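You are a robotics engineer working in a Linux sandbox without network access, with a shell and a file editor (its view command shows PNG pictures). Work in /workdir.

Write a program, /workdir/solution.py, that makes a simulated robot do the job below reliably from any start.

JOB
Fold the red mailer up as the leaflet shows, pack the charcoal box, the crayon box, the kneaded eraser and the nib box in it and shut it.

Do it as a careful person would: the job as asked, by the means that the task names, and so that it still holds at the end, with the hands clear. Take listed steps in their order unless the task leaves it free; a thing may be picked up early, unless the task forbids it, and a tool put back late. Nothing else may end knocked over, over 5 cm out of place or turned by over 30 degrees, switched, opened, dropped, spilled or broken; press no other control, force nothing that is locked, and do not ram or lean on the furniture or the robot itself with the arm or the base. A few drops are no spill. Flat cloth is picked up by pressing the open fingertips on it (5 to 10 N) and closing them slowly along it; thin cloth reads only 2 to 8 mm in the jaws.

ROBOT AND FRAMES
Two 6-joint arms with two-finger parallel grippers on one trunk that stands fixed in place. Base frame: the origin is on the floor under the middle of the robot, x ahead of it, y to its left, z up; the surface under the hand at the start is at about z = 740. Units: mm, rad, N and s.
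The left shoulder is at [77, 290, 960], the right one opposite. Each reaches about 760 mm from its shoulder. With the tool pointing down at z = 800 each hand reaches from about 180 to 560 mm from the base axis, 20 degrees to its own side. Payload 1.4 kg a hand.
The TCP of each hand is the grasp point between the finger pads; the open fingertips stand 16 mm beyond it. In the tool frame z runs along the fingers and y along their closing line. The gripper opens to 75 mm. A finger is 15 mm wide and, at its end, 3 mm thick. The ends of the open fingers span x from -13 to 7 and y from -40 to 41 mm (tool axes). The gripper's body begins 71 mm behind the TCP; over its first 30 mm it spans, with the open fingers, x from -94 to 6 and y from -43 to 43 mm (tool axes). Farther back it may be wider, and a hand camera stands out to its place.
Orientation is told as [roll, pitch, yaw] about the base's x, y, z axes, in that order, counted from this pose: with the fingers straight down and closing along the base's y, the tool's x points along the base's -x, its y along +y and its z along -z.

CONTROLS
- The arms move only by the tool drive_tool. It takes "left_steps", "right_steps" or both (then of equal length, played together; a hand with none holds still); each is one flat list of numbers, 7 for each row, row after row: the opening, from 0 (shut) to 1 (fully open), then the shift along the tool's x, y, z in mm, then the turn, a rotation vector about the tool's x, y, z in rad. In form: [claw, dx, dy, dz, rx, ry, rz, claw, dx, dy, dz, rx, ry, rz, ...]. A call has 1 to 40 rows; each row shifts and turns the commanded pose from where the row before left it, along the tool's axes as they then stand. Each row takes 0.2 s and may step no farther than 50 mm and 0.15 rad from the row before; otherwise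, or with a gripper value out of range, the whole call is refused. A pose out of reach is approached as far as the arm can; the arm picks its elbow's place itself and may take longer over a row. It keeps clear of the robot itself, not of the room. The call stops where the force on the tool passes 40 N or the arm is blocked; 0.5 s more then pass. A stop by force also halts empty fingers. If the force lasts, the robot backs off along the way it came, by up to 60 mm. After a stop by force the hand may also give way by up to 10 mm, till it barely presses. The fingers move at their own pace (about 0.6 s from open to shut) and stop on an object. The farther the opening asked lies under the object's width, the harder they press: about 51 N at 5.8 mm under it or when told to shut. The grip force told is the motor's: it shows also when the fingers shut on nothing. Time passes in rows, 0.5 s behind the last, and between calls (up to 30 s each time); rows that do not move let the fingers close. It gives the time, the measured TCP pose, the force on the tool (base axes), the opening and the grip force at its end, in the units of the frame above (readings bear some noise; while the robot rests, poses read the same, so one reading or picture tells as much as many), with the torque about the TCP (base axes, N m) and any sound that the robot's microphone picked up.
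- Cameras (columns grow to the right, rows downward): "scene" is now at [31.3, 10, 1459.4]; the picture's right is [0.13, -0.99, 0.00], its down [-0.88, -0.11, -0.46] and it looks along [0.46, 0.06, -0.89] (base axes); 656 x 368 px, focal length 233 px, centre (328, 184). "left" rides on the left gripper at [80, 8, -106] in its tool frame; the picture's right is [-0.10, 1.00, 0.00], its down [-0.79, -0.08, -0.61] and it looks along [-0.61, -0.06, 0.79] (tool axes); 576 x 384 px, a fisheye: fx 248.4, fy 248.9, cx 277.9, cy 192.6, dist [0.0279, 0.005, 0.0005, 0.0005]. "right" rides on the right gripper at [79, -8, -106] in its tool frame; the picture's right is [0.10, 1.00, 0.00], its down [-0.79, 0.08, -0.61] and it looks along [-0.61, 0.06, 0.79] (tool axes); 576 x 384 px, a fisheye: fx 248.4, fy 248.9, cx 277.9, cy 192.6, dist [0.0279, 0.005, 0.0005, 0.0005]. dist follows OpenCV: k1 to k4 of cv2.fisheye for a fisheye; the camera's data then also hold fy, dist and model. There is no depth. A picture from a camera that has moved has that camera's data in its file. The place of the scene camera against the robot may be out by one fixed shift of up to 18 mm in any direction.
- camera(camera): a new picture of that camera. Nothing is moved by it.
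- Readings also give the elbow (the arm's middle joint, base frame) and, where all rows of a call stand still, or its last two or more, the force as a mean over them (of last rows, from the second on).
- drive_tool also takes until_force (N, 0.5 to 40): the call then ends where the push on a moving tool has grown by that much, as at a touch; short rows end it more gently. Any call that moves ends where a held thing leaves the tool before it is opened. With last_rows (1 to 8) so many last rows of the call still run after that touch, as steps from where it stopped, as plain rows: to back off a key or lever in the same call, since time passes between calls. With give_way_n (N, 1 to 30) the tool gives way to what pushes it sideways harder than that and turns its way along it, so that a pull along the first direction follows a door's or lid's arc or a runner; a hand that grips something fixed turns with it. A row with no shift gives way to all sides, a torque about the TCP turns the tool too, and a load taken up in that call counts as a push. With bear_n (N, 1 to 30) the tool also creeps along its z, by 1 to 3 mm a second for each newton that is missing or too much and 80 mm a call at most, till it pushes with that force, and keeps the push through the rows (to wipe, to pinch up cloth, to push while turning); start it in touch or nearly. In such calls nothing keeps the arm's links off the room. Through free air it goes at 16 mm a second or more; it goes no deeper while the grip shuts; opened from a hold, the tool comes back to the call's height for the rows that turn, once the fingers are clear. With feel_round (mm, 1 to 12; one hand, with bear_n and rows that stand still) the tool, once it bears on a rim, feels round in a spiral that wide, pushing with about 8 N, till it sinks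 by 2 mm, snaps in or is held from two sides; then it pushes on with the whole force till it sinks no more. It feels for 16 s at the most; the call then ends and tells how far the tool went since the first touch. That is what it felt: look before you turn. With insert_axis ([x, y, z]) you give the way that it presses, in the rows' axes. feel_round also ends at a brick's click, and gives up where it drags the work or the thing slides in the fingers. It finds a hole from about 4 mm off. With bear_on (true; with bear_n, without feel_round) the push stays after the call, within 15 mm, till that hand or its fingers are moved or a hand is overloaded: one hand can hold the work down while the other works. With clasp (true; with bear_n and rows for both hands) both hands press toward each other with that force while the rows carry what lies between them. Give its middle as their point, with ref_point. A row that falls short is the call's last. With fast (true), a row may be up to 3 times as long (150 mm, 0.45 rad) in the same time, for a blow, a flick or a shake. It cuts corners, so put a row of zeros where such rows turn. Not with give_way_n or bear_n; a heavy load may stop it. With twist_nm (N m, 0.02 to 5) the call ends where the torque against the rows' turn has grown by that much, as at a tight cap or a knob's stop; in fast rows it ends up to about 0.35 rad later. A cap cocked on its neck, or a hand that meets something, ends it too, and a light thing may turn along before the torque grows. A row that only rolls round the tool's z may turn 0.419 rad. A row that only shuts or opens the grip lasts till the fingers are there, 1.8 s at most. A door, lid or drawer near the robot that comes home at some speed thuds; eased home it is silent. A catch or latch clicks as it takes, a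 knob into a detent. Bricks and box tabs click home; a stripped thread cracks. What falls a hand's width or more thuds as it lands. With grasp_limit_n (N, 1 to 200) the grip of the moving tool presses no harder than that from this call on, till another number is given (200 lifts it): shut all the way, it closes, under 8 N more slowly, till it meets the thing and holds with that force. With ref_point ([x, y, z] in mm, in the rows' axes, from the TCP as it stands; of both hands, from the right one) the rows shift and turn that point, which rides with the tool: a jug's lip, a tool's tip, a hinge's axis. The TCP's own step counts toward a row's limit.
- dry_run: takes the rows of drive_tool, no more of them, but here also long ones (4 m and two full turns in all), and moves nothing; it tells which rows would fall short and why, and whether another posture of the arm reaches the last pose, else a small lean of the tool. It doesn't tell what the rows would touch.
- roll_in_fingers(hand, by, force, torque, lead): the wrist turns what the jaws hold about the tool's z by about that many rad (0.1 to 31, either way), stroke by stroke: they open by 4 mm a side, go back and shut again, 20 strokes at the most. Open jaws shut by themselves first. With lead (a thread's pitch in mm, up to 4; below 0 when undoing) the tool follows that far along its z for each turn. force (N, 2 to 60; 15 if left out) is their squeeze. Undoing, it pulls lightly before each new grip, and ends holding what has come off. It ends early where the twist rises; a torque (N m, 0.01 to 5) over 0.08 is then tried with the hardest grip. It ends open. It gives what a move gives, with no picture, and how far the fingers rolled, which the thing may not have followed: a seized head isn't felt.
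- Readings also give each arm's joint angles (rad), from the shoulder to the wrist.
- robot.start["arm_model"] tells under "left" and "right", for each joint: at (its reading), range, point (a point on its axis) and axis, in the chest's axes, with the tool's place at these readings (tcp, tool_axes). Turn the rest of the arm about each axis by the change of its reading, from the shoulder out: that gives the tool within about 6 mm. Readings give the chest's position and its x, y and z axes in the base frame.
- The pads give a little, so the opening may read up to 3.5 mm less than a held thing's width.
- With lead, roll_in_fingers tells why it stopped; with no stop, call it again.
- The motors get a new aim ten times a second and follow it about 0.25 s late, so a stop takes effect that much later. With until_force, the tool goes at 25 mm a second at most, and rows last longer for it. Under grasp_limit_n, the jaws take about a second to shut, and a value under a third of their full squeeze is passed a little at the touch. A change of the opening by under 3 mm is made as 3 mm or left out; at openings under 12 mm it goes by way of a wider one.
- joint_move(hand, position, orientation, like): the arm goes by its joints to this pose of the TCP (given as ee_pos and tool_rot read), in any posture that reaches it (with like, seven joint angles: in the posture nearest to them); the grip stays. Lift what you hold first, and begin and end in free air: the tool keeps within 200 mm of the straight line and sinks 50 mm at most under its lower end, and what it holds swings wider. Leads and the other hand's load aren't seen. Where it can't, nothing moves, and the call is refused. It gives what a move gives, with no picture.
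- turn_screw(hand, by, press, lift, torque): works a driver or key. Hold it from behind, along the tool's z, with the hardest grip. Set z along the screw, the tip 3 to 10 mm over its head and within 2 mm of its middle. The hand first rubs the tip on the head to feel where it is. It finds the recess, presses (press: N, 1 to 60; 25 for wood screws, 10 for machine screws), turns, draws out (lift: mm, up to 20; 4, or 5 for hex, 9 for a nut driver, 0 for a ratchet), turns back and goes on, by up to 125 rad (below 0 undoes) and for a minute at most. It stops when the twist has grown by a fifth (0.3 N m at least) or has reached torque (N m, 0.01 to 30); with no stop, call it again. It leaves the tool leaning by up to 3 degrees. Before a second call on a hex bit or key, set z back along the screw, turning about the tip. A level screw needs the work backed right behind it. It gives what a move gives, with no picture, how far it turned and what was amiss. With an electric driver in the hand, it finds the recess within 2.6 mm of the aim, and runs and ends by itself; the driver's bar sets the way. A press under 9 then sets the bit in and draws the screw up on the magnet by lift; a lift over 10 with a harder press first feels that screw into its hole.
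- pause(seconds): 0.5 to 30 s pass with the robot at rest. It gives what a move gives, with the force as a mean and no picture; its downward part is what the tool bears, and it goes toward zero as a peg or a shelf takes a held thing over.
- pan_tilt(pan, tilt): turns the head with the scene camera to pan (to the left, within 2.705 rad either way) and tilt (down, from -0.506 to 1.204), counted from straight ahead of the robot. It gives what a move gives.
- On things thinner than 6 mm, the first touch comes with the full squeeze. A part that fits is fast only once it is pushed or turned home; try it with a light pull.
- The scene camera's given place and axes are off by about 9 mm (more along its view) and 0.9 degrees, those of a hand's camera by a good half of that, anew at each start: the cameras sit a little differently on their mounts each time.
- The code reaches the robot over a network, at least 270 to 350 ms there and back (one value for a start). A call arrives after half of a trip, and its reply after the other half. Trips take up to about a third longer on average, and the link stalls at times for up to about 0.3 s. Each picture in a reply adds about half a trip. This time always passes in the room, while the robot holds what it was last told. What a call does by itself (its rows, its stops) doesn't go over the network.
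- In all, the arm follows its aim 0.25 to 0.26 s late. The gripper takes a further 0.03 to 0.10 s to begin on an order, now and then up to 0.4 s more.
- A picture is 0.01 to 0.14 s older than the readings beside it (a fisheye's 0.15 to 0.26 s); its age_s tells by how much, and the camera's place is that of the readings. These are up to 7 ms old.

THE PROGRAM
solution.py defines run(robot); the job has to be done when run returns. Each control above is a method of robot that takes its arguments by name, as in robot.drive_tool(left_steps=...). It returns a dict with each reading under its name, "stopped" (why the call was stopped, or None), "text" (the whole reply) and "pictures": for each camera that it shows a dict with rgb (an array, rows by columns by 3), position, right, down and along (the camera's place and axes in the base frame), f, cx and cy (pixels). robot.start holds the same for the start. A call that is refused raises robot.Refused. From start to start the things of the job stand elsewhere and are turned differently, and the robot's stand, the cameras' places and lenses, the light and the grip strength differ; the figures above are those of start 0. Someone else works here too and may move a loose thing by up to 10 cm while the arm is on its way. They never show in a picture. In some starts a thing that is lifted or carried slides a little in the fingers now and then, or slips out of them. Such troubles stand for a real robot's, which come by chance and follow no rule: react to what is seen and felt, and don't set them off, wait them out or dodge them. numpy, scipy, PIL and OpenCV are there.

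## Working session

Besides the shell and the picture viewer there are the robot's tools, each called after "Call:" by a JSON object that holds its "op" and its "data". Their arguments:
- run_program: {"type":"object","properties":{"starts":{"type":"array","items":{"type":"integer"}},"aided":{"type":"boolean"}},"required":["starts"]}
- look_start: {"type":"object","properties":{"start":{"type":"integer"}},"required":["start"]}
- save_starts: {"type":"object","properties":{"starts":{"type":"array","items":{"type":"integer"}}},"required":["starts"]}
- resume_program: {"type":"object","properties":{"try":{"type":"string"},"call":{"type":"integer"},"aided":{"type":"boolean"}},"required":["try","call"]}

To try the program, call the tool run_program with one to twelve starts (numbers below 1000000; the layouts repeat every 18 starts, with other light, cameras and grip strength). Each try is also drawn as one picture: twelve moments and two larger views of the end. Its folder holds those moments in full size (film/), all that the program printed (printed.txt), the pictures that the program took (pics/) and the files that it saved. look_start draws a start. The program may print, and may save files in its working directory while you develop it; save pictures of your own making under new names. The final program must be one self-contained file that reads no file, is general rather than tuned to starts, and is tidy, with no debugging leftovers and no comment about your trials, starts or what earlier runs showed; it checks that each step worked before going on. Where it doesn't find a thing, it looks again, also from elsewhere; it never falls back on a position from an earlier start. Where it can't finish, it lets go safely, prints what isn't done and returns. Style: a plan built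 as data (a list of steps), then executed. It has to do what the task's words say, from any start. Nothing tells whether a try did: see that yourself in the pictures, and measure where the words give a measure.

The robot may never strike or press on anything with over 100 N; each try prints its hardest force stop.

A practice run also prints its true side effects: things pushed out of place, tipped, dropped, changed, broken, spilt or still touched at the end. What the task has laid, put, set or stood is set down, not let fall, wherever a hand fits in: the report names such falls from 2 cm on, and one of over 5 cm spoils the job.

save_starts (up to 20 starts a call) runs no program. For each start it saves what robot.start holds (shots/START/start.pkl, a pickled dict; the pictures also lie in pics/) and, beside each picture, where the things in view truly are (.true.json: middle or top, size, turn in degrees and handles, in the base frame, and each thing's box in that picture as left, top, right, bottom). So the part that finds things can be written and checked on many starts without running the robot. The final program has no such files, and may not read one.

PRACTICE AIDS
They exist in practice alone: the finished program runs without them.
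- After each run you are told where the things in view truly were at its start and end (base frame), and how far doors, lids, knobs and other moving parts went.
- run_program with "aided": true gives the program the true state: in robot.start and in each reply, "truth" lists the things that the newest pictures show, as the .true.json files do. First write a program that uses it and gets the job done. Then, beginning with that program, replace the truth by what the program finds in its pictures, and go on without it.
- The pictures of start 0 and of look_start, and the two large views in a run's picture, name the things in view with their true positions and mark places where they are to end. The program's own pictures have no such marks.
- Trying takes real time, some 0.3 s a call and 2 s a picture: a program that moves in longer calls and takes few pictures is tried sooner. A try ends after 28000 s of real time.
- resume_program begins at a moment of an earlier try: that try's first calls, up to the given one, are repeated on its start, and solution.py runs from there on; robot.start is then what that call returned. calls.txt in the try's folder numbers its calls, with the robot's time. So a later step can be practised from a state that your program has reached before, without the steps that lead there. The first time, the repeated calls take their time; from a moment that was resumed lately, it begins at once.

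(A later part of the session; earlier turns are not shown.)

```bash
cd /workdir && cat src/flap.py src/walls.py src/lid.py src/devjob.py src/dev.py
```

```text
CORNER = TIP + 6.0 * EX
MIDDLE = np.array([0.0, 35.0, 0.0])
PINCH_ANGLE, SLIDE_ANGLE = 42.0, 70.0


def swung(a, b, degrees):
    return np.cos(np.radians(degrees)) * np.asarray(a) + np.sin(np.radians(degrees)) * np.asarray(b)


def tool(back, camera, lean=0.0):
    """Tool axes with the wrist toward back, then leaned toward the side that the camera is on."""
    z = -swung(back, camera, lean)
    y = unit(np.cross(z, camera))
    return np.column_stack([np.cross(y, z), y, z])


def fingertip(R, toward, opening, outside=0.0):
    """The tool point at the corner of the finger that lies toward a direction."""
    return CORNER + (opening / 2 + outside) * np.sign(R[:, 1] @ toward) * EY


def ease(hand, T):
    """How well an arm holds a pose: the room in its joints, and between its wrist and the stand's plate."""
    q, room = joints(hand, T)
    _, axes, at = chain(hand, q)
    balls = np.array([at[3], (at[2] + at[3]) / 2, at[4] + 60 * SIDE[hand] * axes[4], at[4],
                      *apply(T, [(85, 0, -120), (-70, 0, -85)])])
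    gap = np.hypot(np.maximum(balls[:, 0] - 150, 0), np.maximum(balls[:, 2] - 895, 0))
    return min(room, (gap - [52, 46, 46, 36, 27, 46]).min() / 100)


def placed(x, y, degrees):
    """The box's pose with the blank's middle at x, y, turned from where the lid points straight ahead."""
    return on_table(x, y, np.radians(degrees - 90)) @ pose(None, -MIDDLE)


def slide(start, end, haste=2.5):
    """Poses of the box on its way from one to another, turning about the blank's middle."""
    a, b = apply(start, MIDDLE), apply(end, MIDDLE)
    spin = rotvec(end[:3, :3] @ start[:3, :3].T)
    count = 1 + int(max(np.linalg.norm(spin) / 0.13, np.linalg.norm(b - a) / 30))
    return [pose(turn(t * spin) @ start[:3, :3], a + min(1.0, haste * t) * (b - a)) @ pose(None, -MIDDLE)
            for t in np.linspace(0, 1, count + 1)[1:]]


class Grip:
    """A way for one hand to take a flap whose crease lies on the table."""

    def __init__(self, hand, name, hinge, length, camera, lean):
        self.hand, self.name, self.length, self.lean = hand, name, length, lean
        self.hinge, self.axis = np.array([*hinge, CARD / 2]), PANELS[name][2]
        self.out, self.camera = np.cross(EZ, self.axis), camera * self.axis

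    def along(self, angle):
        return swung(self.out, EZ, angle)

    def tool(self, angle):
        return tool(self.along(angle), self.camera, self.lean)

    def way(self, angle, depth, opening=0.0, press=0.0, torque=0.0):
        lever = (self.length - depth) * self.along(angle)
        return Way(self.tool(angle), self.hinge + lever, opening, -press * EZ, CORNER,
                   torque * self.axis + press * np.cross(lever, EZ))

    def ease(self, box, angles, depth=15.0):
        return min(ease(self.hand, box @ self.way(angle, depth).pose) for angle in angles)

    def ways_to_take(self):
        edge = self.hinge + self.length * self.out
        return [Way(self.tool(PINCH_ANGLE), edge + 15 * self.out, 0), self.way(PINCH_ANGLE, 15)]

    def ways_to_slide(self):
        return [self.way(SLIDE_ANGLE, 20), self.way(SLIDE_ANGLE - 8, -35)]

    def prying(self, angle, opening, press=0.0, torque=0.0, push=0.0):
        """The jaws span the flap, with one finger on the card just beyond its crease."""
        return Way(self.tool(angle), self.hinge - 11 * self.out + EZ, opening, -press * EZ - push * self.out,
                   fingertip(self.tool(90), -self.out, self.length + 11), torque * self.axis)

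    def ways_to_pry(self):
        return [self.prying(86, 0, 22, -300, 7), self.prying(127, 0, 22, 160, 7), self.prying(127, 0),
                self.prying(86, 0).but(55 * EZ), Way(self.tool(90), self.hinge + 55 * self.out, 0)]


SPOTS = {'front': ([(-40, -51.6), (40, -51.6)], 52.1, 0), 'tuck': ([(-35, 203.8), (0, 203.8), (35, 203.8)], 45.6, 0),
         **{name + tag: ([(s * x, y)], length, bother) for tag, s in ((' L', -1), (' R', 1))
            for name, x, y, length, bother in (('front ear', 94.8, -73, 46.7, 1), ('wing', 86.9, 164, 43.1, 8))}}


@cache
def grips(name):
    hinges, length, _ = SPOTS[name]
    return [Grip(hand, name, hinge + 4 * camera * PANELS[name][2][:2], length, camera, lean)
            for hand in HANDS for hinge in hinges for camera in (-1, 1) for lean in (0, 8, 19, 32)]
LIFTED = 9.0


def pry(job, grip):
    """Tips a flat flap up by its edge while the other finger bears on the card beyond its crease."""
    hand, way, wide, shut = grip.hand, grip.prying, grip.length + 22, grip.length - 3
    job.misses[pry, grip] += 1
    job.travel({hand: [way(86.5, wide).but(50 * EZ), way(86.5, wide).but(10 * EZ)]}, 50)
    job.go(hand, way(86.5, wide).but(-3 * EZ), way(86.5, wide, 22, -300), speed=3)
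    job.go(hand, *[way(86.5, shut, 22, -300, 7)] * 2, grasp_limit_n=19)
    job.note('closed', hand)
    job.go(hand, *[way(angle, shut, 22, min(160, 12 * (angle - 90)), 7)
                   for angle in (*range(88, 112, 2), 120, 127)], speed=3)
    job.note('pry', hand)
    job.bent(grip.name, 42)
    last = job.goal(hand).but(opening=70)
    job.go(hand, last, last.free(), last.free(10 * EZ), last.free(60 * EZ, R=grip.tool(100)), speed=10,
           grasp_limit_n=200)


def take(job, grip):
    """Slips one finger under a flap that stands a little off the table and pinches it; tells how deep."""
    hand, R = grip.hand, grip.tool(PINCH_ANGLE)
    edge = grip.hinge + grip.length * grip.along(job.angles[grip.name])
    depth = min(24.0, (edge[2] - 4.5) / grip.along(PINCH_ANGLE)[2] + 2)

    def way(shift, opening):
        return Way(R, edge + (depth - 2) * R[:, 2] + shift, opening, point=fingertip(R, grip.out, opening))
    above = [way(22 * grip.out + 50 * EZ, 22), way(22 * grip.out + 8 * EZ, 22)]
    under = [way(22 * grip.out, 22), way(-3 * grip.out, 22), *[way(-3 * grip.out + EZ, 9)] * 3, *[way(3 * EZ, 0)] * 3]
    job.misses[take, grip] += 1
    job.travel({hand: above}, 50)
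    job.go(hand, *under, *[grip.way(PINCH_ANGLE, depth)] * 2, speed=4)
    job.note('taken', hand, 'scene')
    if not pinched(job, hand):
        raise Trouble('the flap was missed')
    return depth


def cost(job, grip, room, act):
    """What speaks against a grip: little room, the hand's lean, and how often it has failed."""
    return (0.25 / room) ** 2 + grip.lean / (12 if act is pry else 75) + job.misses[act, grip] if room > 0.03 else np.inf


def best_grip(job, name, act, hands=HANDS, box=None):
    """The cost of the best grip to pry or to take a flap with, and that grip."""
    return min(((cost(job, g, min(0.4, job.room(g.hand, g.ways_to_pry() if act is pry else g.ways_to_take(), box)), act), g)
                for g in grips(name) if g.hand in hands), key=lambda option: option[0])


def carries(job, poses):
    """The cheapest way to slide the flat blank through poses, flap by flap: its cost, first grip and first stretch."""
    best = [(np.inf, None)] * (len(poses) - 1) + [(0.0, None)]
    for i, name in product(range(len(poses) - 2, -1, -1), SPOTS):
        lifting = 0 if job.angles[name] >= LIFTED else SPOTS[name][2] + best_grip(job, name, pry, box=poses[i])[0] / 4
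        for grip in grips(name) if lifting < np.inf else ():
            least = min(0.4, job.room(grip.hand, grip.ways_to_take(), poses[i]))
            for j in range(i + 1, len(poses)):
                least = least > 0.03 and min(least, job.room(grip.hand, grip.ways_to_slide(), poses[j]))
                if least < 0.03:
                    break
                total = best[j][0] + 1 + lifting + cost(job, grip, least, take)
                best[i] = min(best[i], (total, (grip, poses[i + 1:j + 1])), key=lambda plan: plan[0])
    return best[0]


def best_carry(job):
    goal = job.sideways()
    nearer = pose(None, -50 * EX) @ goal
    routes = slide(job.box, goal), slide(job.box, goal, 1.0), slide(job.box, nearer) + slide(nearer, goal)
    return cheapest(carries(job, [job.box] + route) for route in routes)


def slide_round(job):
    """Lifts a flap of the flat blank, or, with that done, slides the blank by it as far as is best."""
    grip, path = best_carry(job)
    if job.angles[grip.name] < LIFTED:
        lift_edge(job, grip.name)
    else:
        depth = take(job, grip)
        held, path = grip.way(SLIDE_ANGLE, depth, press=1, torque=100), [box @ pose(None, 10 * grip.out) for box in path]
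        job.move({grip.hand: [held.carried(box) for box in [job.box] + path]}, 14)
        job.box, job.misses[take, grip] = path[-1], 0
        job.note('slid', grip.hand, 'scene')
        job.bent(grip.name, SLIDE_ANGLE)
        let_go(job, grip, SLIDE_ANGLE - 8, depth, 52)
        job.box = job.box @ pose(None, -10 * grip.out)
    job.look(grip.name)


def pinched(job, hand):
    return 1.0 < job.arms[hand].width < 5.0


def let_go(job, grip, angle, depth, opening=30.0):
    job.go(grip.hand, grip.way(angle, depth), *[grip.way(angle, depth, opening)] * 2, speed=8)
    job.go(grip.hand, grip.way(angle, -35, opening))


def pinch(job, grip, depth, height=90.0):
    """Takes a flap that stands clear of the table."""
    angle = job.angles[grip.name]
    job.travel({grip.hand: [grip.way(angle, -30, 32), grip.way(angle, -5, 32)]}, height)
    job.go(grip.hand, grip.way(angle, depth, 32), *[grip.way(angle, depth)] * 3, speed=7)


def lift_edge(job, name):
    pry(job, cheapest([best_grip(job, name, pry)]))


def press_flat(job, name):
    """Presses a bent flap down again, with one fingertip on each side of its crease."""
    grip = cheapest([best_grip(job, name, pry)])
    way = Way(grip.tool(90), grip.hinge + 3 * grip.out + EZ, 56, -18 * EZ, CORNER)
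    job.travel({grip.hand: [way.free(60 * EZ), way.free(28 * EZ)]}, 60)
    job.go(grip.hand, way.free(-3 * EZ), *[way] * 15, speed=4)
    job.note('flat', grip.hand, grip.hand, 'scene')
    job.angles[name] = 15
    job.let_up(grip.hand)


def hold_floor(job, y):
    """Presses the floor down with the right hand, which hops there if it is pressing elsewhere."""
    R = tool(swung(-EY, EZ, 43), -EX, 15)
    way, last = Way(R, (0, y, CARD), 14, -20 * EZ, fingertip(R, -EZ, 14, 2.5)), job.goal('right')
    if last.force.any():
        job.go('right', last.free(), last.free(8 * EZ), way.free(8 * EZ), speed=8)
    else:
        job.travel({'right': [way.free(70 * EZ), way.free(10 * EZ)]}, 90 + job.angles['floor'])
    job.go('right', way.free(-3 * EZ), way, speed=4)


def draw_back_up(job):
    """Draws the lid up by its flap, taut, so that it is the back wall's crease that gives."""
    def way(grip, angle, depth, share=0.0, opening=0.0):
        T = frames({'back': angle, 'lid': 5 * share})['lid'] @ pose(None, -CARD / 2 * EZ)
        tuck = np.interp(angle, (0, 20, 50, 100), (PINCH_ANGLE, 26, 16, -28)) - 5 * share
        return grip.way(tuck, depth, opening).carried(T).but(force=5 * share * swung(EY, EZ, angle + 22))

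    def room(grip):
        return min(0.4, job.room('left', grip.ways_to_take()), *[ease('left', job.box @ way(grip, a, 15).pose) for a in (50, 96)])
    grip = cheapest((cost(job, g, room(g), take) + abs(g.hinge[0]) / 200, g) for g in grips('tuck') if g.hand == 'left')
    hold_floor(job, 0)
    depth = take(job, grip)
    job.go('left', *[way(grip, angle, depth, min(1, angle / 20)) for angle in range(12, 97, 12)], speed=12)
    job.note('drawn', 'left', 'scene')
    if not pinched(job, 'left'):
        raise Trouble('the lid slipped out of the fingers')
    job.go('left', way(grip, 85, depth, 0.7), way(grip, 70, depth, 0.4), way(grip, 52, depth), speed=14)
    hold_floor(job, -33)
    job.go('left', *[way(grip, 52, depth, opening=40)] * 2, way(grip, 52, -30, opening=40), way(grip, 25, -40, opening=40),
           speed=14)
    job.angles.update(back=52, tuck=3)
    job.look('back', 'tuck')


def lid_point(angle, radius, x=0.0):
    """A point on the outer face of the back wall and lid while they stand in one plane."""
    return np.array([x, 51.6, CARD / 2]) + radius * swung(EY, EZ, angle) - CARD / 2 * swung(EY, EZ, angle + 90)


def raise_back(job):
    def way(angle, radius, slope, share=1.0):
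        R = tool(swung(EY, EZ, slope), -EX, 15)
        return Way(R, lid_point(angle, radius), 0, share * 210 / radius * swung(EY, EZ, angle + 90),
                   fingertip(R, -EY, 0, 2.5))
    if job.angles['back'] < 25:
        draw_back_up(job)
    else:
        hold_floor(job, -33)
    job.travel({'left': [way(8, 170, 42, 0)]}, 50)
    job.go('left', way(13, 80, 42, 0), way(20, 46, 42, 0), way(35, 41, 42, 0), speed=14)
    job.note('under', 'left', 'scene')
    job.go('left', way(55, 42, 42, 0), way(72, 44, 42, 0.3), way(90, 45, 46, 0.8), way(110, 47, 52, 1.2), speed=6)
    job.note('110', 'left', 'scene')
    job.go('left', way(126, 48, 56, 1.6), way(142, 48, 60, 2.2), way(160, 47, 64, 3.2), speed=6)
    job.robot.pause(seconds=12)
    job.note('164', 'left')
    job.bent('back', 146)
    job.go('left', way(145, 47, 60, 0.7), way(125, 47, 54, 0.3), way(100, 46, 50, 0), way(70, 45, 45, 0),
           way(35, 90, 45, 0), speed=10)
    job.let_up('right', 80 * swung(-EY, EZ, 50))


def raise_front(job):
    grip = cheapest([best_grip(job, 'front', take, ['right'])])
    depth = take(job, grip)
    job.go(grip.hand, *[grip.way(angle, depth, press=2, torque=200) for angle in (60, 80, 97)], speed=6)
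    job.robot.pause(seconds=4)
    job.note('97', grip.hand, grip.hand, 'scene')
    job.go(grip.hand, grip.way(76, depth), speed=6)
    job.bent('front', 100)
    let_go(job, grip, 52, depth)
def on_lid(job, lid):
    """Flat coordinates of the lid and its flaps -> the box's axes, with the lid at this angle."""
    return frames({**job.angles, 'lid': lid})['lid'] @ pose(None, -CARD / 2 * EZ)


def tip_tuck(job, s):
    """Pinches the tuck flap and folds it far over by laying the lid back under it."""
    hand, grip = WORKER[s], Grip(WORKER[s], 'tuck', (s * 50, 203.8), 45.6, s, 38)

    def way(lid, slope, depth=22.0, opening=0.0, share=0.0):
        return grip.way(slope - lid, depth, opening, 5 * share, 270 * share).carried(on_lid(job, lid))
    hold_front(job, s)
    lid = job.angles['lid']
    slope = np.clip(lid + job.angles['tuck'], 20, 60)
    job.travel({hand: [way(lid, slope, -25, 50), way(lid, slope, -5, 50)]}, 150)
    job.go(hand, way(lid, slope, opening=50), *[way(lid, slope)] * 3, speed=7)
    job.note('pinch', hand)
    job.go(hand, *[way(*np.array([lid, slope]) * (1 - t) + np.array([-68, 75]) * t, share=min(1, 3 * t))
                   for t in np.linspace(0.1, 1, 8)], *[way(-68, 75, share=1)] * 15, speed=7)
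    job.note('tipped', hand, *HANDS)
    job.go(hand, way(-50, 66, share=0.4), way(-30, 55), way(-8, 70), speed=8)
    job.note('back', hand, *HANDS)
    job.angles.update(lid=-27, tuck=80)
    job.go(hand, way(-27, 53), *[way(-27, 53, opening=40)] * 2, way(-27, 53, -25, 40),
           way(-27, 53, -25, 40).but([s * 90, 0, -10]), speed=14)


def tip_wing(job, s):
    """Pinches a wing of the lid and turns it to the front."""
    hand, name = WORKER[s], 'wing' + TAG[s]
    grip = Grip(hand, name, (s * 86.9, 156), 43.1, s, -10)

    def way(angle, depth=14.0, opening=0.0, torque=0.0):
        return grip.way(angle, depth, opening, torque=torque).carried(on_lid(job, job.angles['lid']))
    start = max(12.0, job.angles[name])
    job.travel({hand: [way(start, -30, 50).but(-40 * EY), way(start, -25, 50), way(start, -5, 50)]}, 100)
    job.go(hand, way(start, opening=50), *[way(start)] * 3, speed=7)
    job.note('pinch', hand)
    job.go(hand, *[way(angle, torque=100) for angle in np.linspace(start + 15, 100, 5)], *[way(100, torque=100)] * 8, speed=8)
    job.note('tipped', hand)
    job.angles[name] = 54
    job.go(hand, way(54), *[way(54, opening=40)] * 2, way(54, -30, 40), speed=12)


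def fold_wing(job, s):
    hand, name = WORKER[s], 'wing' + TAG[s]

    def way(angle, share=1.0, radius=31.0):
        T = frames({**job.angles, 'lid': job.angles['lid'] - share * np.interp(angle, (90, 160), (0, 12)), name: angle})[name]
        azimuth = np.interp(angle, (30, 90, 165), (12, 28, 64))
        R = tool(swung(swung(s * EX, -EY, azimuth), EZ, 20), swung(s * EX, -EY, azimuth + 90))
        return Way(R, apply(T, (s * (86.9 + radius), 152, -CARD / 2)), 0, share * 85 / radius * T[:3, 2], CORNER)
    hold_front(job, s)
    if job.angles[name] < 40:
        tip_wing(job, s)
    rest = job.angles[name]
    start = way(rest - 30, 0)
    job.travel({hand: [start.but([s * 35, -25, 0]), start.but(25 * s * EX), start]})
    job.go(hand, *[way(rest + t * (168 - rest), min(1, 2 * t)) for t in np.linspace(0, 1, 9)], *[way(168)] * 20, speed=8)
    job.angles[name] = 165
    job.note('wing', hand, hand, 'scene')
    job.angles[name] = 92
    job.go(hand, way(130, 0.5), way(100, 0.1), way(65, 0), way(65, 0).but([s * 40, -20, 0]), speed=10)


def hold_side(job, s):
    """Bears down on the top of a side wall."""
    R = leaning(s, 36, 28)
    way = Way(R, (s * 95.5, -30, 56), 0, -18 * EZ, fingertip(R, -EZ, 0, 2.5))
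    job.travel({WORKER[s]: [way.free([s * 30, 0, 35]), way.free(12 * EZ)]}, 80)
    job.go(WORKER[s], way.free(-2 * EZ), way, speed=4)
    job.note('hold', WORKER[s])


def shut(job, s):
    """One fingertip pulls the lid over, the other squeezes the tuck flap in and leads it down behind the front wall."""
    set_straight(job)
    hold_side(job, -s)
    hand, rest = WORKER[s], job.angles['lid']

    def moment(lid):
        return np.interp(lid - rest, (0, 3, 30, 60), (0, 40, 170, 220))

    def pull(lid, opening=74.0):
        R = tool(swung(EZ, -EY, np.interp(lid, (15, 45), (12, -2))), s * EX, np.interp(lid, (5, 45), (40, 10)))
        T = on_lid(job, lid)
        at = apply(T, (s * 15, 203.8, 0)) - np.interp(lid, (-10, 12), (22, 31)) * swung(EZ, -EY, max(lid, 12))
        return Way(R, at, opening, moment(lid) / np.interp(lid, (5, 20), (99, 68)) * T[:3, 2], fingertip(R, EY, opening, 0.7))

    def astride(lid, y, z, tilt, opening):
        R = tool(swung(EZ, -EY, tilt), s * EX, 10)
        return Way(R, (s * 15, y, z), opening, -moment(lid) / (51.6 - y - opening / 2) * EZ, fingertip(R, -EY, opening, 0.7))

    def squeeze(lid, tuck, reach):
        T = frames({**job.angles, 'lid': lid, 'tuck': tuck})
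        a, b = [apply(T[name], (0, 203.8 + y, -CARD / 2)) for name, y in (('tuck', reach), ('lid', -reach))]
        return astride(lid, a[1], a[2], lid + tuck / 2 - 90, 4 * round(np.linalg.norm(a - b) / 4 - 0.4))
    start = pull(rest).but(11 * EY)
    job.travel({hand: [start.but([s * 140, -12, 48]), start.but([0, -12, 48])]}, 150)
    job.go(hand, start, speed=15)
    job.note('touch', hand, *HANDS)
    for angles in ((rest, rest + 3, rest + 12, 0), (12, 25, 38, 51)):
        job.go(hand, *[pull(angle) for angle in angles], speed=6)
        job.note('lid%d' % angles[-1], hand, *HANDS)
    job.go(hand, *[pull(51, opening) for opening in (68, 62, 56, 52)],
           *[squeeze(*at) for at in np.linspace((49, 84, 32), (55, 118, 30), 10)], speed=3)
    job.note('squeezed', hand, *HANDS)
    job.go(hand, astride(62, -38, 74, 24, 32), astride(73, -42, 62, 24, 32), speed=4)
    job.note('in', hand, *HANDS)
    job.go(hand, astride(74, -48, 60, 21, 38), astride(76, -55, 60, 15, 45), speed=2)
    job.note('free', hand, *HANDS)
    job.go(hand, astride(84, -61, 58, 6, 45), astride(90, -65, 57, -2, 45), speed=1.5)
    job.note('down', hand, *HANDS)
    for press in (10, 20):
        job.go(hand, job.goal(hand).but(force=-press * EZ))
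        job.note('press', hand, *HANDS)
    job.let_up(hand, 40 * EZ)
    job.let_up(WORKER[-s], np.array([-s * 30, 0, 35]))
    job.angles.update(lid=90, tuck=88)
import traceback,time as _time
SHORT={'front wall':'front','back wall':'back','lid':'lid','lid tuck flap':'tuck','tuck flap':'tuck'}
for _t,_n in (('L','left'),('R','right')):
    SHORT.update({_n+' '+k:v+' '+_t for k,v in {'front ear':'front ear','back ear':'back ear','outer wall':'outer','wall top':'top','inner wall':'inner','lid wing':'wing'}.items()})
class Dev(Job):
    def __init__(s,robot):
        if RESUME: robot.start['pictures']={h:dict(position=[0,0,0],right=[1,0,0],down=[0,1,0],along=[0,0,1]) for h in HANDS}
        Job.__init__(s,robot); s.r=robot; s.off=None; s.true=None; s.ang={}; s.things={}; s.fresh=set(); s.shots=[]; s.looks=[]; s.step=0; s.told={}
        if RESUME:
            st=_pk.loads(RESUME)
            for h,d in st.pop('arms').items(): d['goal']=Way(*d['goal']);s.arms[h].__dict__.update(d)
            s.__dict__.update(st)
    def n(s): return FIRST+len(s.r.log)-1
    def tell(s,*a): print('   ',*a)
    def tell_seek(s,name,views,merit,place):
        e=(place_of(inv(s.off@s.things[name])@place)*[1,1,57.3]) if name in s.things and s.off is not None else np.zeros(3);e[2]=(e[2]+90)%180-90
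        if merit<0.75 or np.abs(e).max()>5: print('    seek',name,[v.name[0] for v in views],round(merit,2),place_of(place).round(1),'err',e.round())
    def begin(s,step):
        s.step=PLAN.index(step);s.r.states[s.n()]=s.state()
        print('==',s.n(),step.name,'t=%d'%[l[2]['time_s'] for l in s.r.log if 'time_s' in l[2]][-1])
    def state(s):
        st={k:v for k,v in s.__dict__.items() if k not in('r','robot','arms','views','shots','looks','heard','misses')}
        st['arms']={h:dict(a.__dict__,goal=(a.goal.R,a.goal.at,a.goal.opening,a.goal.force,a.goal.point,a.goal.torque)) for h,a in s.arms.items()}
        return _pk.dumps(st)
    def move(s,*a,**k):
        n=len(s.heard)
        try: Job.move(s,*a,**k)
        finally:
            ex=[l for l in s.heard[n:].replace('time_s','\ntime_s').split('\n') if l and not l.startswith(('left_','right_','left joints','right joints','chest','head','time','stops so'))]
            if ex: print('%4d TEXT'%s.n(),[l[:75] for l in ex])
            s.r.states[s.n()]=s.state()
    def shot(s,c):
        x=Job.shot(s,c);s.shots.append((s.n(),dict(x.__dict__,picture=dict(x.picture,rgb=cv2.imencode('.png',x.picture['rgb'])[1]))))
        for t in s.r.log[-1][2].get('truth',[]):
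            if t['name']=='red mailer': s.true=on_table(*t['centre'][:2],np.radians(t['yaw'])); s.m=t
            elif 'now' in t: n=SHORT.get(t['name'][11:],t['name'][11:]);s.ang[n]=t['now'];s.fresh.add(n)
            elif 'centre' in t and 'yaw' in t: s.things[t['name']]=on_table(*t['centre'][:2],np.radians(t['yaw']))
        return x
    def truly(s):
        if s.true is None: return print()
        if s.off is None: s.off=s.box@inv(s.true)
        new={k:v for k,v in s.ang.items() if abs(v-s.told.get(k,0))>2.5};s.told.update(new)
        print(' | true',(place_of(inv(s.box)@s.off@s.true)*[1,1,57.3]).round().astype(int),'z %d tilt %d'%(s.m['centre'][2]-741,s.m['tilt']) if s.m['tilt'] else '',{k:round(v) for k,v in new.items()} or '')
    def note(s,tag,h,*cams):
        a=s.arms[h];g=s.goal(h)
        print('%4d'%s.n(),tag,h[0],'off',(s.where(h,g.point)-g.at).round().astype(int),'F',(s.box[:3,:3].T@a.felt(g.point)).round().astype(int),'w',a.width,end='')
        if 'truth' in s.r.start:
            for c in dict.fromkeys(cams or [h]): s.shot(c)
        s.truly()
    def look(s,*creases):
        s.fresh=set();before=(s.box.copy(),dict(s.angles));s.share=-1
        try: Job.look(s,*creases)
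        finally:
            s.looks.append((s.n(),len(s.views),before,creases,s.box.copy(),dict(s.angles),{k:s.ang[k] for k in s.fresh}))
            print('%4d look q %.2f moved'%(s.n(),s.share),(place_of(inv(before[0])@s.box)*[1,1,57.3]).round().astype(int),{k:round(s.angles[k]) for k in s.angles if k in creases or abs(s.angles[k]-before[1][k])>2.5} or '',
                  *['ERR %s %+d'%(k,s.angles[k]-s.ang[k]) for k in s.fresh if k in (*WATCHED,*creases) and abs(s.angles[k]-s.ang[k])>4],end='');s.truly()
            s.r.states[s.n()]=s.state()
def run(robot):
    robot=Logged(robot);job=Dev(robot)
    try:
        if RESUME: job.look()
        for step in PLAN[[p.name for p in PLAN].index(FROM) if FROM else job.step:LAST]:
            if not carry_out(job,step): print('FAILED',step.name);back_off(job);break
        else: print('DONE')
    except Exception: print(traceback.format_exc()[-1200:])
    finally:
        print('cpu',round(_time.process_time()));robot.dump();_pk.dump((job.shots,job.looks,job.flaws,job.off),open('shots.pkl','wb'))
import pickle as _pk


class Logged:
    def __init__(self, robot):
        self.r = robot; self.start = robot.start; self.Refused = robot.Refused
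        self.log = [('start', {}, self._slim(robot.start))]; self.notes = []; self.states = {}

    def _slim(self, r):
        r = dict(r)
        r['pictures'] = {c: {k: v for k, v in p.items() if k != 'rgb'} for c, p in r.get('pictures', {}).items()}
        return r

    def __getattr__(self, name):
        def f(**kw):
            try:
                r = getattr(self.r, name)(**kw)
            except self.Refused as e:
                self.log.append((name, kw, {'refused': str(e), 'pictures': {}}))
                raise
            self.log.append((name, kw, self._slim(r)))
            return r
        return f

    def note(self, *a):
        self.notes.append((len(self.log) - 1,) + a)

    def dump(self):
        _pk.dump((self.log, self.notes), open('log.pkl', 'wb')); _pk.dump(self.states, open('states.pkl', 'wb'))


_out = open('out.txt', 'w')


def print(*a, end='\n'):
    _out.write(' '.join(str(x) for x in a) + end); _out.flush()
np.set_printoptions(suppress=True, linewidth=200)
```

```bash
cd /workdir && cat src/eyes.py src/track.py src/survey.py; cat out.sh; cat tools/ed.py tools/common.py
```

```text
def sample(image, pixels):
    if not len(pixels):
        return np.zeros(pixels.shape[:-1] + image.shape[2:], np.float32)
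    flat = np.asarray(pixels, np.float32).reshape(len(pixels), -1, 2)
    return cv2.remap(image, flat, None, cv2.INTER_LINEAR).reshape(pixels.shape[:-1] + image.shape[2:])


def slopes(f, x, steps):
    r = f(x)
    return r, np.column_stack([(f(x + d) - r) / s for d, s in zip(np.diag(steps), steps)])


def disc(radius):
    return cv2.getStructuringElement(cv2.MORPH_ELLIPSE, (2 * radius + 1, 2 * radius + 1))


def table_grid(xs, ys, height):
    return np.dstack([*np.meshgrid(xs, ys, indexing='ij'), np.full((len(xs), len(ys)), TABLE + height)])


class View:
    """A picture, its camera's true pose, and which of its pixels the robot does not hide."""

    def __init__(self, name, picture, camera):
        self.name, self.picture, self.camera = name, picture, camera
        self.rgb = picture['rgb'].astype(np.float32)
        r, g, b = cv2.split(self.rgb)
        self.redness = r - (g + b) / 2
        r, g, b = cv2.split(cv2.GaussianBlur(self.rgb, (0, 0), 0.8))
        self.red = ((r > 1.45 * g + 6) & (r > 1.35 * b + 6) & (g - b < 0.2 * (r - b) + 4)).astype(np.float32)
        self.reds = np.dstack([r - g, (r - g) / (r + g + 10)])
        rows, columns = np.indices(r.shape)
        rim = 278 if 'dist' in picture else np.inf
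        self.clear = (np.hypot(columns - picture['cx'], rows - picture['cy']) < rim).astype(np.float32)

    def pixels(self, points):
        return project(self.picture, apply(inv(self.camera), points))

    def turned(self, spin):
        other = copy.copy(self)
        other.camera = self.camera @ pose(turn(spin))
        return other

    def hide(self, parts, margin):
        mask = np.zeros(self.clear.shape, np.uint8)
        for part in parts:
            p = apply(inv(self.camera), (part[:, None] + part).reshape(-1, 3) / 2)
            p = p[p[:, 2] > 0.1 * np.linalg.norm(p, axis=1)]
            if len(p):
                cv2.fillConvexPoly(mask, cv2.convexHull(project(self.picture, p).round().astype(np.int32)), 1)
        self.clear *= 1 - cv2.dilate(mask, disc(margin))

    def at(self, image, points):
        return sample(image, self.pixels(points))

    def red_ends(self, pixels, normals, window):
        """For each pixel, the sharpest end of red along its outward normal, and whether there is one."""
        t = np.arange(-window - 3, window + 3.1, 0.25)
        profile = sample(self.redness, pixels[:, None] + t[None, :, None] * normals[:, None])
        fall = -4 * gaussian_filter1d(profile, 5, axis=1, order=1)[:, 12:-12]
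        best = fall.argmax(1)
        found = pixels + (t[12:-12][best] - 0.25)[:, None] * normals
        good = (fall.max(1) > 4) & (best > 0) & (best < fall.shape[1] - 1)
        return found, good & (sample(self.clear, found) > 0.99) & (sample(self.clear, pixels) > 0.99)


def with_lens(picture, lens):
    return dict(picture, cx=picture['cx'] + lens[0], cy=picture['cy'] + lens[1], f=picture['f'] + lens[2],
                fy=picture.get('fy', picture['f']) + lens[2])


def edge_normals(picture, points, ways):
    pixels = project(picture, points)
    d = project(picture, points + 0.5 * ways) - pixels
    return pixels, np.column_stack([-d[:, 1], d[:, 0]]) / np.maximum(np.linalg.norm(d, axis=1), 1e-9)[:, None]


class Shot:
    """A picture together with the arms' readings when it was taken."""

    def __init__(self, name, picture, arms):
        self.name, self.picture = name, picture
        self.states = {hand: (arm.q, arm.load(), arm.width) for hand, arm in arms.items()}
        if name in arms:
            self.mount = arms[name].mount
            self.states[name] = (joints(name, camera_pose(picture) @ inv(self.mount))[0], *self.states[name][1:])

    def camera(self, flaws):
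        if self.name not in HANDS:
            return camera_pose(self.picture) @ twist(flaws)
        return true_pose(self.name, flaws, *self.states[self.name][:2]) @ twist(flaws[24:30]) @ self.mount

    def view(self, flaws):
        own = flaws[self.name]
        view = View(self.name, with_lens(self.picture, own[30:]) if self.name in HANDS else self.picture, self.camera(own))
        for hand, (q, load, width) in self.states.items():
            parts = arm_parts(hand, true_pose(hand, flaws[hand], q, load), width)
            view.hide(parts[:13] if hand == self.name else parts, 7 if self.name in HANDS else 4)
        return view
SURVEY_XS, SURVEY_YS = np.arange(100.0, 900.0, 4.0), np.arange(-460.0, 460.0, 4.0)
WATCHED = ('front', 'back', 'lid', 'tuck', 'wing L', 'wing R')


def panel_poses(box, angles):
    return box @ np.array(list(frames(angles).values()))


def hits(panels, eye, points):
    """For each panel and each line from an eye to a point, how far along it they meet (1 is at the point)."""
    back = np.linalg.inv(panels)
    start, ways = back[:, :3, :3] @ eye + back[:, :3, 3], back[:, :3, :3] @ (points - eye).T
    t = -start[:, 2:] / (ways[:, 2] + 1e-9)
    x, y = [np.clip(start[:, i, None] + t * ways[:, i] + MAP_REACH + 0.5, 0, 2 * MAP_REACH).astype(int) for i in (0, 1)]
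    return np.where((PANEL_MAP[x, y] == 1 + np.arange(len(panels))[:, None]) & (t > 0), t, np.inf)


class Outline:
    """The mailer's edges that a view should show: where red ends, and cut edges that cross red card as stripes."""

    def __init__(self, view, panels):
        self.view, eye, own = view, view.camera[:3, 3], panels[RIM_PANEL]
        points, ways = [np.einsum('nij,nj->ni', own[:, :3, :3], v) for v in (RIM, RIM_WAYS)]
        points, face = points + own[:, :3, 3], own[:, :3, 2]
        distance = np.linalg.norm(eye - points, axis=1)
        toward = (eye - points) / distance[:, None]
        beyond = np.cross(ways, face)
        facing, edge_on = np.sign((face * toward).sum(1))[:, None], (beyond * toward).sum(1)
        ways, outward = ways * facing, np.cross(ways * facing, toward)
        across = np.linalg.norm(outward, axis=1) + 1e-9
        before = hits(panels, eye, points - 1.5 * beyond)
        before[RIM_PANEL, np.arange(len(RIM))] = np.inf
        beside = hits(panels, eye, points + 1.8 * outward / across[:, None]).min(0)
        stripe = np.isfinite(beside)
        points = points + CARD / 2 * facing * ~stripe[:, None] * face
        pixels, normals = edge_normals(view.picture, apply(inv(view.camera), points), ways @ view.camera[:3, :3])
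        keep = ((before.min(0) > 1) & (beside > 1 - 2.0 / distance) & (across > 0.3) & (distance > 110)
                & (toward @ view.camera[:3, 2] < -0.2) & (sample(view.clear, pixels) > 0.99)
                & (~stripe | (~RIM_CREASE & (edge_on > 0.3))))
        reach = 1.3 + stripe * view.picture['f'] * CARD / 2 * edge_on / across / distance
        self.probes = (reach[:, None] * np.where(stripe[:, None], [-1, 1, 0], [-1, -1, 1]))[keep]
        self.points, self.pixels, self.normals, self.panel = points[keep], pixels[keep], normals[keep], RIM_PANEL[keep]

    def response(self, offsets):
        """How much less red the picture is at each edge than beside it, at offsets along the edge's normal."""
        t = self.probes[:, None, :] + offsets[:, None]
        reds = sample(self.view.reds, self.pixels[:, None, None] + t[..., None] * self.normals[:, None, None])
        return reds[:, :, :2].min(2) - reds[:, :, 2]

    def borne_out(self):
        return np.clip(self.response(np.array([-0.8, 0.0, 0.8]))[..., 1].max(1) / 0.12, 0, 1)

    def offsets(self, window):
        """How far off each edge is found, in pixels, and whether it is found."""
        t = np.arange(-window, window + 0.1, 0.2)
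        fall, share = np.moveaxis(self.response(t), -1, 0)
        merit = fall * (share > 0.06) * (1 - 0.4 * (t / (window + 1)) ** 2)
        best = merit.argmax(1)
        return t[best], (merit.max(1) > 6) & (best > 0) & (best < len(t) - 1)

    def gradients(self):
        return np.column_stack([((self.view.pixels(self.points + 0.1 * e) - self.pixels) * self.normals).sum(1) / 0.1
                                for e in np.eye(3)])


def evidence(views, box, angles):
    """For each edge point that the views should show: how well they bear it out, and its panel's number."""
    panels = panel_poses(box, angles)
    outlines = [Outline(view, panels) for view in views]
    return np.concatenate([o.borne_out() for o in outlines]), np.concatenate([o.panel for o in outlines])


def covered(view, panels):
    """The red area, in square centimetres, that the panels cover in a view, less twice the area that is not red."""
    mask = np.zeros(view.red.shape, np.uint8)
    pixels = view.pixels(np.einsum('nij,nj->ni', panels[RIM_PANEL, :3, :3], RIM) + panels[RIM_PANEL, :3, 3])
    for k in range(len(panels)):
        cv2.fillPoly(mask, [pixels[RIM_PANEL == k].round().astype(np.int32)], 1)
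    scale = np.linalg.norm(view.camera[:3, 3] - panels[0, :3, 3]) / view.picture['f'] / 10
    return ((3 * view.red[mask > 0] - 2) * view.clear[mask > 0]).sum() * scale ** 2


def likeness(views, box, angles):
    return (evidence(views, box, angles)[0] - 0.4).sum() + 0.5 * sum(covered(v, panel_poses(box, angles)) for v in views)


def fit_mailer(views, box, angles, windows=(6, 4, 3, 2, 2)):
    """Refines the mailer's pose and creases; each camera may be turned a little, too."""
    n = len(NAMES) + 5
    spread = np.r_[0.01, 0.01, 0.1, 15, 15, 0.5, np.full(n - 6, np.radians(4)),
                   np.repeat([0.003 if view.name in HANDS else 0.001 for view in views], 3)]
    x = np.zeros(len(spread))

    def state():
        return (box @ twist(x[:6]), {**angles, **{name: angles[name] + np.degrees(d) for name, d in zip(NAMES[1:], x[6:n])}},
                [view.turned(spin) for view, spin in zip(views, x[n:].reshape(-1, 3))])
    for window in windows:
        now, creases, turned = state()
        panels, rows, wanted = panel_poses(now, creases), [], []
        axes = np.array([T[:3, :3] @ PANELS[name][2] for name, T in zip(NAMES, panels)])[1:]
        hinges = np.array([apply(T, PANELS[name][1]) for name, T in zip(NAMES, panels)])[1:]
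        for k, view in enumerate(turned):
            outline = Outline(view, panels)
            (off, found), g, p = outline.offsets(window if view.name in HANDS else 1 + window / 2), outline.gradients(), outline.points
            J = np.zeros((len(p), len(x)))
            J[:, :6] = np.hstack([np.cross(p - now[:3, 3], g) @ now[:3, :3], g @ now[:3, :3]])
            J[:, 6:n] = (np.cross(p[:, None] - hinges, g[:, None]) * axes).sum(2) * MOVED_BY[outline.panel]
            J[:, n + 3 * k:n + 3 * k + 3] = -np.cross(p - view.camera[:3, 3], g) @ view.camera[:3, :3]
            rows.append(J[found])
            wanted.append(off[found] + J[found] @ x)
        J, wanted = np.vstack(rows), np.concatenate(wanted)
        for scale in (window, window / 2, window / 3, window / 4):
            weighed = J.T / (1 + ((wanted - J @ x) / scale) ** 2) / 0.7 ** 2
            x = np.linalg.solve(weighed @ J + np.diag(spread ** -2.0), weighed @ wanted)
    return state()


def find_mailer(view, box, angles, turns):
    """The mailer's rough pose, from the patch of table that it covers with red, and how well that matches."""
    eye, options = view.camera[:3, 3], []
    signs = view.at((2 * view.red - 1) * view.clear, table_grid(SURVEY_XS, SURVEY_YS, CARD))
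    for yaw in place_of(box)[2] + np.radians(turns):
        shape = np.zeros((141, 141), np.uint8)
        for T, (*_, outline) in zip(panel_poses(on_table(*box[:2, 3], yaw), angles), PANELS.values()):
            sight = apply(T, outline) - eye
            patch = eye + sight * (TABLE + CARD - eye[2]) / sight[:, 2:] - box[:3, 3]
            cv2.fillPoly(shape, [(70 + patch[:, 1::-1] / 4).round().astype(np.int32)], 1)
        pattern = 2 * shape.astype(np.float32) - cv2.dilate(shape, disc(6))
        score = cv2.filter2D(signs, -1, pattern / np.abs(pattern).sum(), borderType=cv2.BORDER_CONSTANT)
        i, j = np.unravel_index(score.argmax(), score.shape)
        options.append((score[i, j], SURVEY_XS[i], SURVEY_YS[j], yaw))
    return on_table(*max(options)[1:]), max(options)[0]


def variants(angles, name):
    """The states that one crease can give; with its back wall half up, the blank may rock onto its lid."""
    states = [{**angles, name: a, name.replace('top', 'inner'): a}
              for a in (np.arange(-55, 92, 2.0) if name == 'lid' else np.arange(-15, 91 if name[:5] in ('outer', 'top L', 'top R') else 112, 3.0))]
    if name == 'back':
        return [{**state, 'floor': rocked} for state in states for rocked in {0.0, state[name] * (12 < state[name] < 70)}]
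    return states


def follow(views, box, angles, creases):
    """The mailer's state, with some creases sought over their whole range, and the share of its edges borne out."""
    angles, turned = dict(angles), views
    for _ in range(3 if creases else 2):
        for name in creases:
            angles = max(variants(angles, name),
                         key=lambda tried: likeness(turned, box, tried) - abs(tried[name] - angles[name]) / 40)
        fitted, found, turned = fit_mailer(views, box, angles)
        box = on_table(*place_of(fitted))
    angles.update({name: found[name] for name in (*WATCHED, *creases) if not name.startswith('top')})
    return evidence(turned, fitted, found)[0].mean(), box, angles


def track(views, box, angles, creases):
    """Follows the mailer from its last state; where that fits badly, seeks its place and all its creases anew."""
    best = follow(views, box, angles, creases)
    for sought, least in ((creases, 0.8), ([name for name in NAMES[1:] if not name.startswith('inner')], 0.72)):
        if best[0] < least:
            rough = find_mailer(views[0], box, angles, range(0, 360, 4))[0]
            best = max([best] + [follow(views, at, angles, sought) for at in (rough, best[1])], key=lambda fit: fit[0])
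    return best
SCENE_SPREAD = np.array([0.012, 0.012, 0.012, 12.0, 12.0, 14.0])


def find_leaflet(view):
    """How far ahead the foot of the white leaflet stands, or None."""
    grid = table_grid(SURVEY_XS, SURVEY_YS[np.abs(SURVEY_YS) < 370], 0)
    clear = view.at(view.clear, grid) > 0.99
    grey = view.at(view.rgb, grid).min(2)
    white = (clear & (grey > 1.55 * np.median(grey[clear]))).astype(np.uint8)
    count, _, boxes, _ = cv2.connectedComponentsWithStats(cv2.morphologyEx(white, cv2.MORPH_OPEN, disc(1)))
    return min((SURVEY_XS[top] for _, top, wide, _, _ in boxes[1:] if wide > 35 and SURVEY_XS[top] > 500), default=None)


def find_edge(view):
    """How far ahead the table's top begins, behind its dark front face."""
    xs, lines = np.arange(185.0, 420.0, 3.0), []
    for skew in np.linspace(-0.04, 0.04, 9):
        grid = table_grid(xs, SURVEY_YS, 0)
        grid[..., 0] += skew * grid[..., 1]
        hidden = view.at(view.clear * (1 - cv2.dilate(view.red, disc(4))), grid) < 0.99
        rise = gaussian_filter1d(np.log(view.at(view.rgb, grid).mean(2) + 10), 1.0, axis=0, order=1)
        lines.append(np.ma.median(np.ma.array(rise, mask=hidden), axis=1).filled(0))
    return xs[np.maximum(np.max(lines, 0), 0.05).argmax()]


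def fit_flat(view, box, windows):
    """The flat blank's pose in a camera's axes and the weights of that measurement, or None."""
    (points, ways), seen = FLAT_EDGES, inv(view.camera) @ box
    for window in windows:
        pixels, normals = edge_normals(view.picture, apply(seen, points), ways @ seen[:3, :3].T)
        found, good = view.red_ends(pixels, normals, window)
        if good.sum() < 60:
            return None

        def miss(x):
            at = project(with_lens(view.picture, x[6:]), apply(twist(x) @ seen, points[good]))
            return ((at - found[good]) * normals[good]).sum(1)
        for _ in range(4):
            r, J = slopes(miss, np.zeros(9), [1e-5] * 3 + [1e-3] * 6)
            w = 1 / (1 + (r * 8 / window) ** 2)
            H = (J.T * w) @ J
            seen = twist(-np.linalg.solve(H[:6, :6] + 1e-3 * np.eye(6), (J.T * w)[:6] @ r)) @ seen
    if (np.abs(r) < 1.0).sum() < max(60, 0.7 * good.sum()):
        return None
    spread = np.linalg.inv(H + 1e-6 * np.eye(9)) * 0.3 ** 2 + np.diag([1.1e-3] * 3 + [0.3] * 3 + [0.01] * 3) ** 2
    return seen, np.linalg.cholesky(np.linalg.inv(spread)).T


def calibrate(sightings, box):
    """Fits the arms' and cameras' flaws, and the blank's place, to sightings of the flat blank."""
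    n = len(FLAW_MEAN)
    mean = np.r_[FLAW_MEAN, FLAW_MEAN, np.zeros(6), place_of(box)]
    spread = np.r_[FLAW_SPREAD, FLAW_SPREAD, SCENE_SPREAD, 40, 40, 0.1]
    spans = {'left': np.arange(n), 'right': np.arange(n, 2 * n), 'scene': np.arange(2 * n, 2 * n + 6)}
    x = mean.copy()
    for tolerance in (1e9, 1e9, 200, 60, 60):
        H, g, misses = np.diag(spread ** -2.0), (x - mean) / spread ** 2, []
        for shot, seen, weights in sightings:
            def miss(y):
                off = inv(shot.camera(y)) @ on_table(*y[-3:]) @ inv(seen)
                return weights @ np.r_[rotvec(off[:3, :3]), off[:3, 3], y[30:33] if shot.name in HANDS else (0, 0, 0)]
            at = np.r_[spans[shot.name], -3, -2, -1]
            r, J = slopes(miss, x[at], spread[at] * 1e-2)
            H[np.ix_(at, at)] += J.T @ J / (1 + r @ r / tolerance)
            g[at] += J.T @ r / (1 + r @ r / tolerance)
            misses.append(np.linalg.norm(r))
        x = x - np.linalg.solve(H, g)
    return {name: x[at] for name, at in spans.items()}, on_table(*x[-3:]), np.array(misses)


def viewpoints(job, hand, count):
    """Poses over the table from which pictures of the blank tell most about where the fingertips truly go."""
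    chance, edges = np.random.default_rng(0), apply(job.box, FLAT_EDGES[0])
    options, wanted, known = [], 0.0, np.eye(30)
    for _ in range(900):
        at = chance.uniform((280, -90, 55), (min(600, job.far - 90), 300, 130)) * (1, SIDE[hand], 1) + TABLE * EZ
        heading, tilt, lean = chance.uniform((0, -45, -25), (360, 45, 45))
        camera = swung(EX, EY, heading)
        way = Way(tool(swung(EZ, np.cross(EZ, camera), tilt), camera, lean), at, 0)
        if ease(hand, way.pose) < 0.25:
            continue
        body, q = np.vstack(arm_parts(hand, way.pose, 0)), joints(hand, way.pose)[0]
        if body[:, 2].min() < TABLE + 48 or body[:, 0].max() > job.far - 25 or (body[:, 1] * SIDE[hand]).min() < -230:
            continue
        load = gravity(hand, q)

        def moved(y):
            T = true_pose(hand, FLAW_MEAN[:30] + y * FLAW_SPREAD[:30], q, load)
            off = inv(way.pose) @ T @ twist(y[24:] * FLAW_SPREAD[24:30])
            return np.r_[apply(T, TIP), cv2.Rodrigues(off[:3, :3])[0].ravel() / 0.002, off[:3, 3] / 0.5]
        J = slopes(moved, np.zeros(30), np.full(30, 0.01))[1]
        wanted = wanted + J[:3].T @ J[:3]
        u, v = project(job.robot.start['pictures'][hand], apply(inv(way.pose @ job.arms[hand].mount), edges)).T
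        if ((np.abs(u - 278) < 235) & (v > 15) & (v < 150 + 1.3 * np.abs(u - 278)) & (v < 340)).mean() > 0.55:
            options.append((J[3:].T @ J[3:], q, way))
    chosen = []
    for _ in range(min(count, len(options))):
        chosen.append(options.pop(np.argmin([np.trace(np.linalg.solve(known + o[0], wanted)) for o in options])))
        known = known + chosen[-1][0]
    q = job.arms[hand].q
    while chosen:
        _, q, way = chosen.pop(np.argmin([np.abs(o[1] - q).sum() for o in chosen]))
        yield way


def survey(job):
    """Finds the blank and the leaflet, with the hands out of the head's view."""
    job.stand_aside()
    for pan, tilt in ((0.0, 1.05), (0.15, 1.15), (-0.15, 0.9)):
        job.robot.pan_tilt(pan=pan, tilt=tilt)
        shot = job.shot('scene')
        view = shot.view(job.flaws)
        (job.box, match), job.far = find_mailer(view, on_table(400, 0, 0), job.angles, range(0, 360, 4)), find_leaflet(view)
        if match > 0.55 and job.far is not None:
            return shot
    raise Trouble('the flat mailer and its leaflet are not to be seen')


def measure_arms(job):
    """Uses the flat blank as a target to learn where the hands and cameras truly are."""
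    shots = [survey(job)]
    for hand in HANDS:
        for way in viewpoints(job, hand, 13):
            job.travel({hand: [way] * 3}, 75, np.eye(4))
            shots.append(job.shot(hand))
        job.stand_aside(hand)
    shots.append(job.shot('scene'))
    for rough in (True, False):
        plain, sightings = {name: np.r_[flaws[:30], 0 * flaws[30:]] for name, flaws in job.flaws.items()}, []
        for shot in shots:
            view = shot.view(plain)
            fit = fit_flat(view, find_mailer(view, job.box, job.angles, range(-12, 13, 3))[0] if rough else job.box,
                           (12, 6, 3, 3) if shot.name in HANDS else (4, 3, 3))
            sightings += [(shot, *fit)] if fit else []
        job.flaws, job.box, misses = calibrate(sightings, job.box)
    job.tell(len(sightings), misses.round(1), place_of(job.box), job.far)
    good = [shot.name for (shot, _, _), miss in zip(sightings, misses) if miss < 10]
    if min(map(good.count, HANDS)) < 9 or good.count('scene') < 2:
        raise Trouble('the blank was not seen well, or did not lie still')
    for hand, arm in job.arms.items():
        arm.flaws = job.flaws[hand]
        arm.goal = arm.here(arm.goal.opening)
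    job.measured, job.views = True, [shots[-1].view(job.flaws)]
    job.near = find_edge(job.views[0])
    job.tell('near', job.near)
#!/bin/bash
# out.sh [start [run]]
cd /workdir/runs; r=${2:-$(ls | tail -1 | cut -c1-3)}
if [ -z "$1" ]; then for d in ${r}_*; do echo "##### $d"; grep -v '^ *[0-9]* TEXT \[.sound' $d/out.txt | tail -${N:-8} | cut -c1-${W:-200}; done; else cut -c1-${W:-200} ${r}_start$1/out.txt; fi
def sub(f,a,b,n=1):
    p=f'/workdir/src/{f}.py';s=open(p).read();assert a in s,(f,a);open(p,'w').write(s.replace(a,b) if n==0 else s.replace(a,b,n))
def cut(f,a,b,new=''):
    p=f'/workdir/src/{f}.py';s=open(p).read();i=s.index(a);j=s.index(b,i+1) if b else len(s);open(p,'w').write(s[:i]+new+s[j:])
def add(f,t): open(f'/workdir/src/{f}.py','a').write(t)
import sys,glob,pickle,json,os
import numpy as np,cv2
np.set_printoptions(precision=2,suppress=True,linewidth=200)
sys.path.insert(0,'/workdir/tools')
from mont import mont,rd
def use(g,*names):
    for n in names: exec(compile(open(f'/workdir/src/{n}.py').read(),f'/workdir/src/{n}.py','exec'),g)
def load(n):
    d=rd(n); log,notes=pickle.load(open(d+'/log.pkl','rb'))
    return d,log,notes
def shots(n):
    """(call index, camera, picture, last reading, reply)"""
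    d,log,notes=load(n); out=[]; last=None
    fs=sorted(glob.glob(d+'/pics/*.png'),key=lambda f:int(os.path.basename(f).split('_')[0]))
    calls=[(i,c) for i,(name,kw,r) in enumerate(log) if i>0 for c in r['pictures']]
    off=int(os.path.basename(fs[-1]).split('_')[0])-calls[-1][0] if calls else 0
    for i,(name,kw,r) in enumerate(log):
        if 'left_ee_pos' in r: last=r
        for c,p in r['pictures'].items():
            p=dict(p); 
            if i==0: f=f'{d}/pics/000_{c}.png'
            else: f=fs[len(fs)-len(calls)+calls.index((i,c))]
            if not os.path.exists(f): continue
            p['rgb']=cv2.imread(f)[:,:,::-1].copy(); p['file']=os.path.basename(f)
            out.append((i,c,p,last,r))
    return out
```

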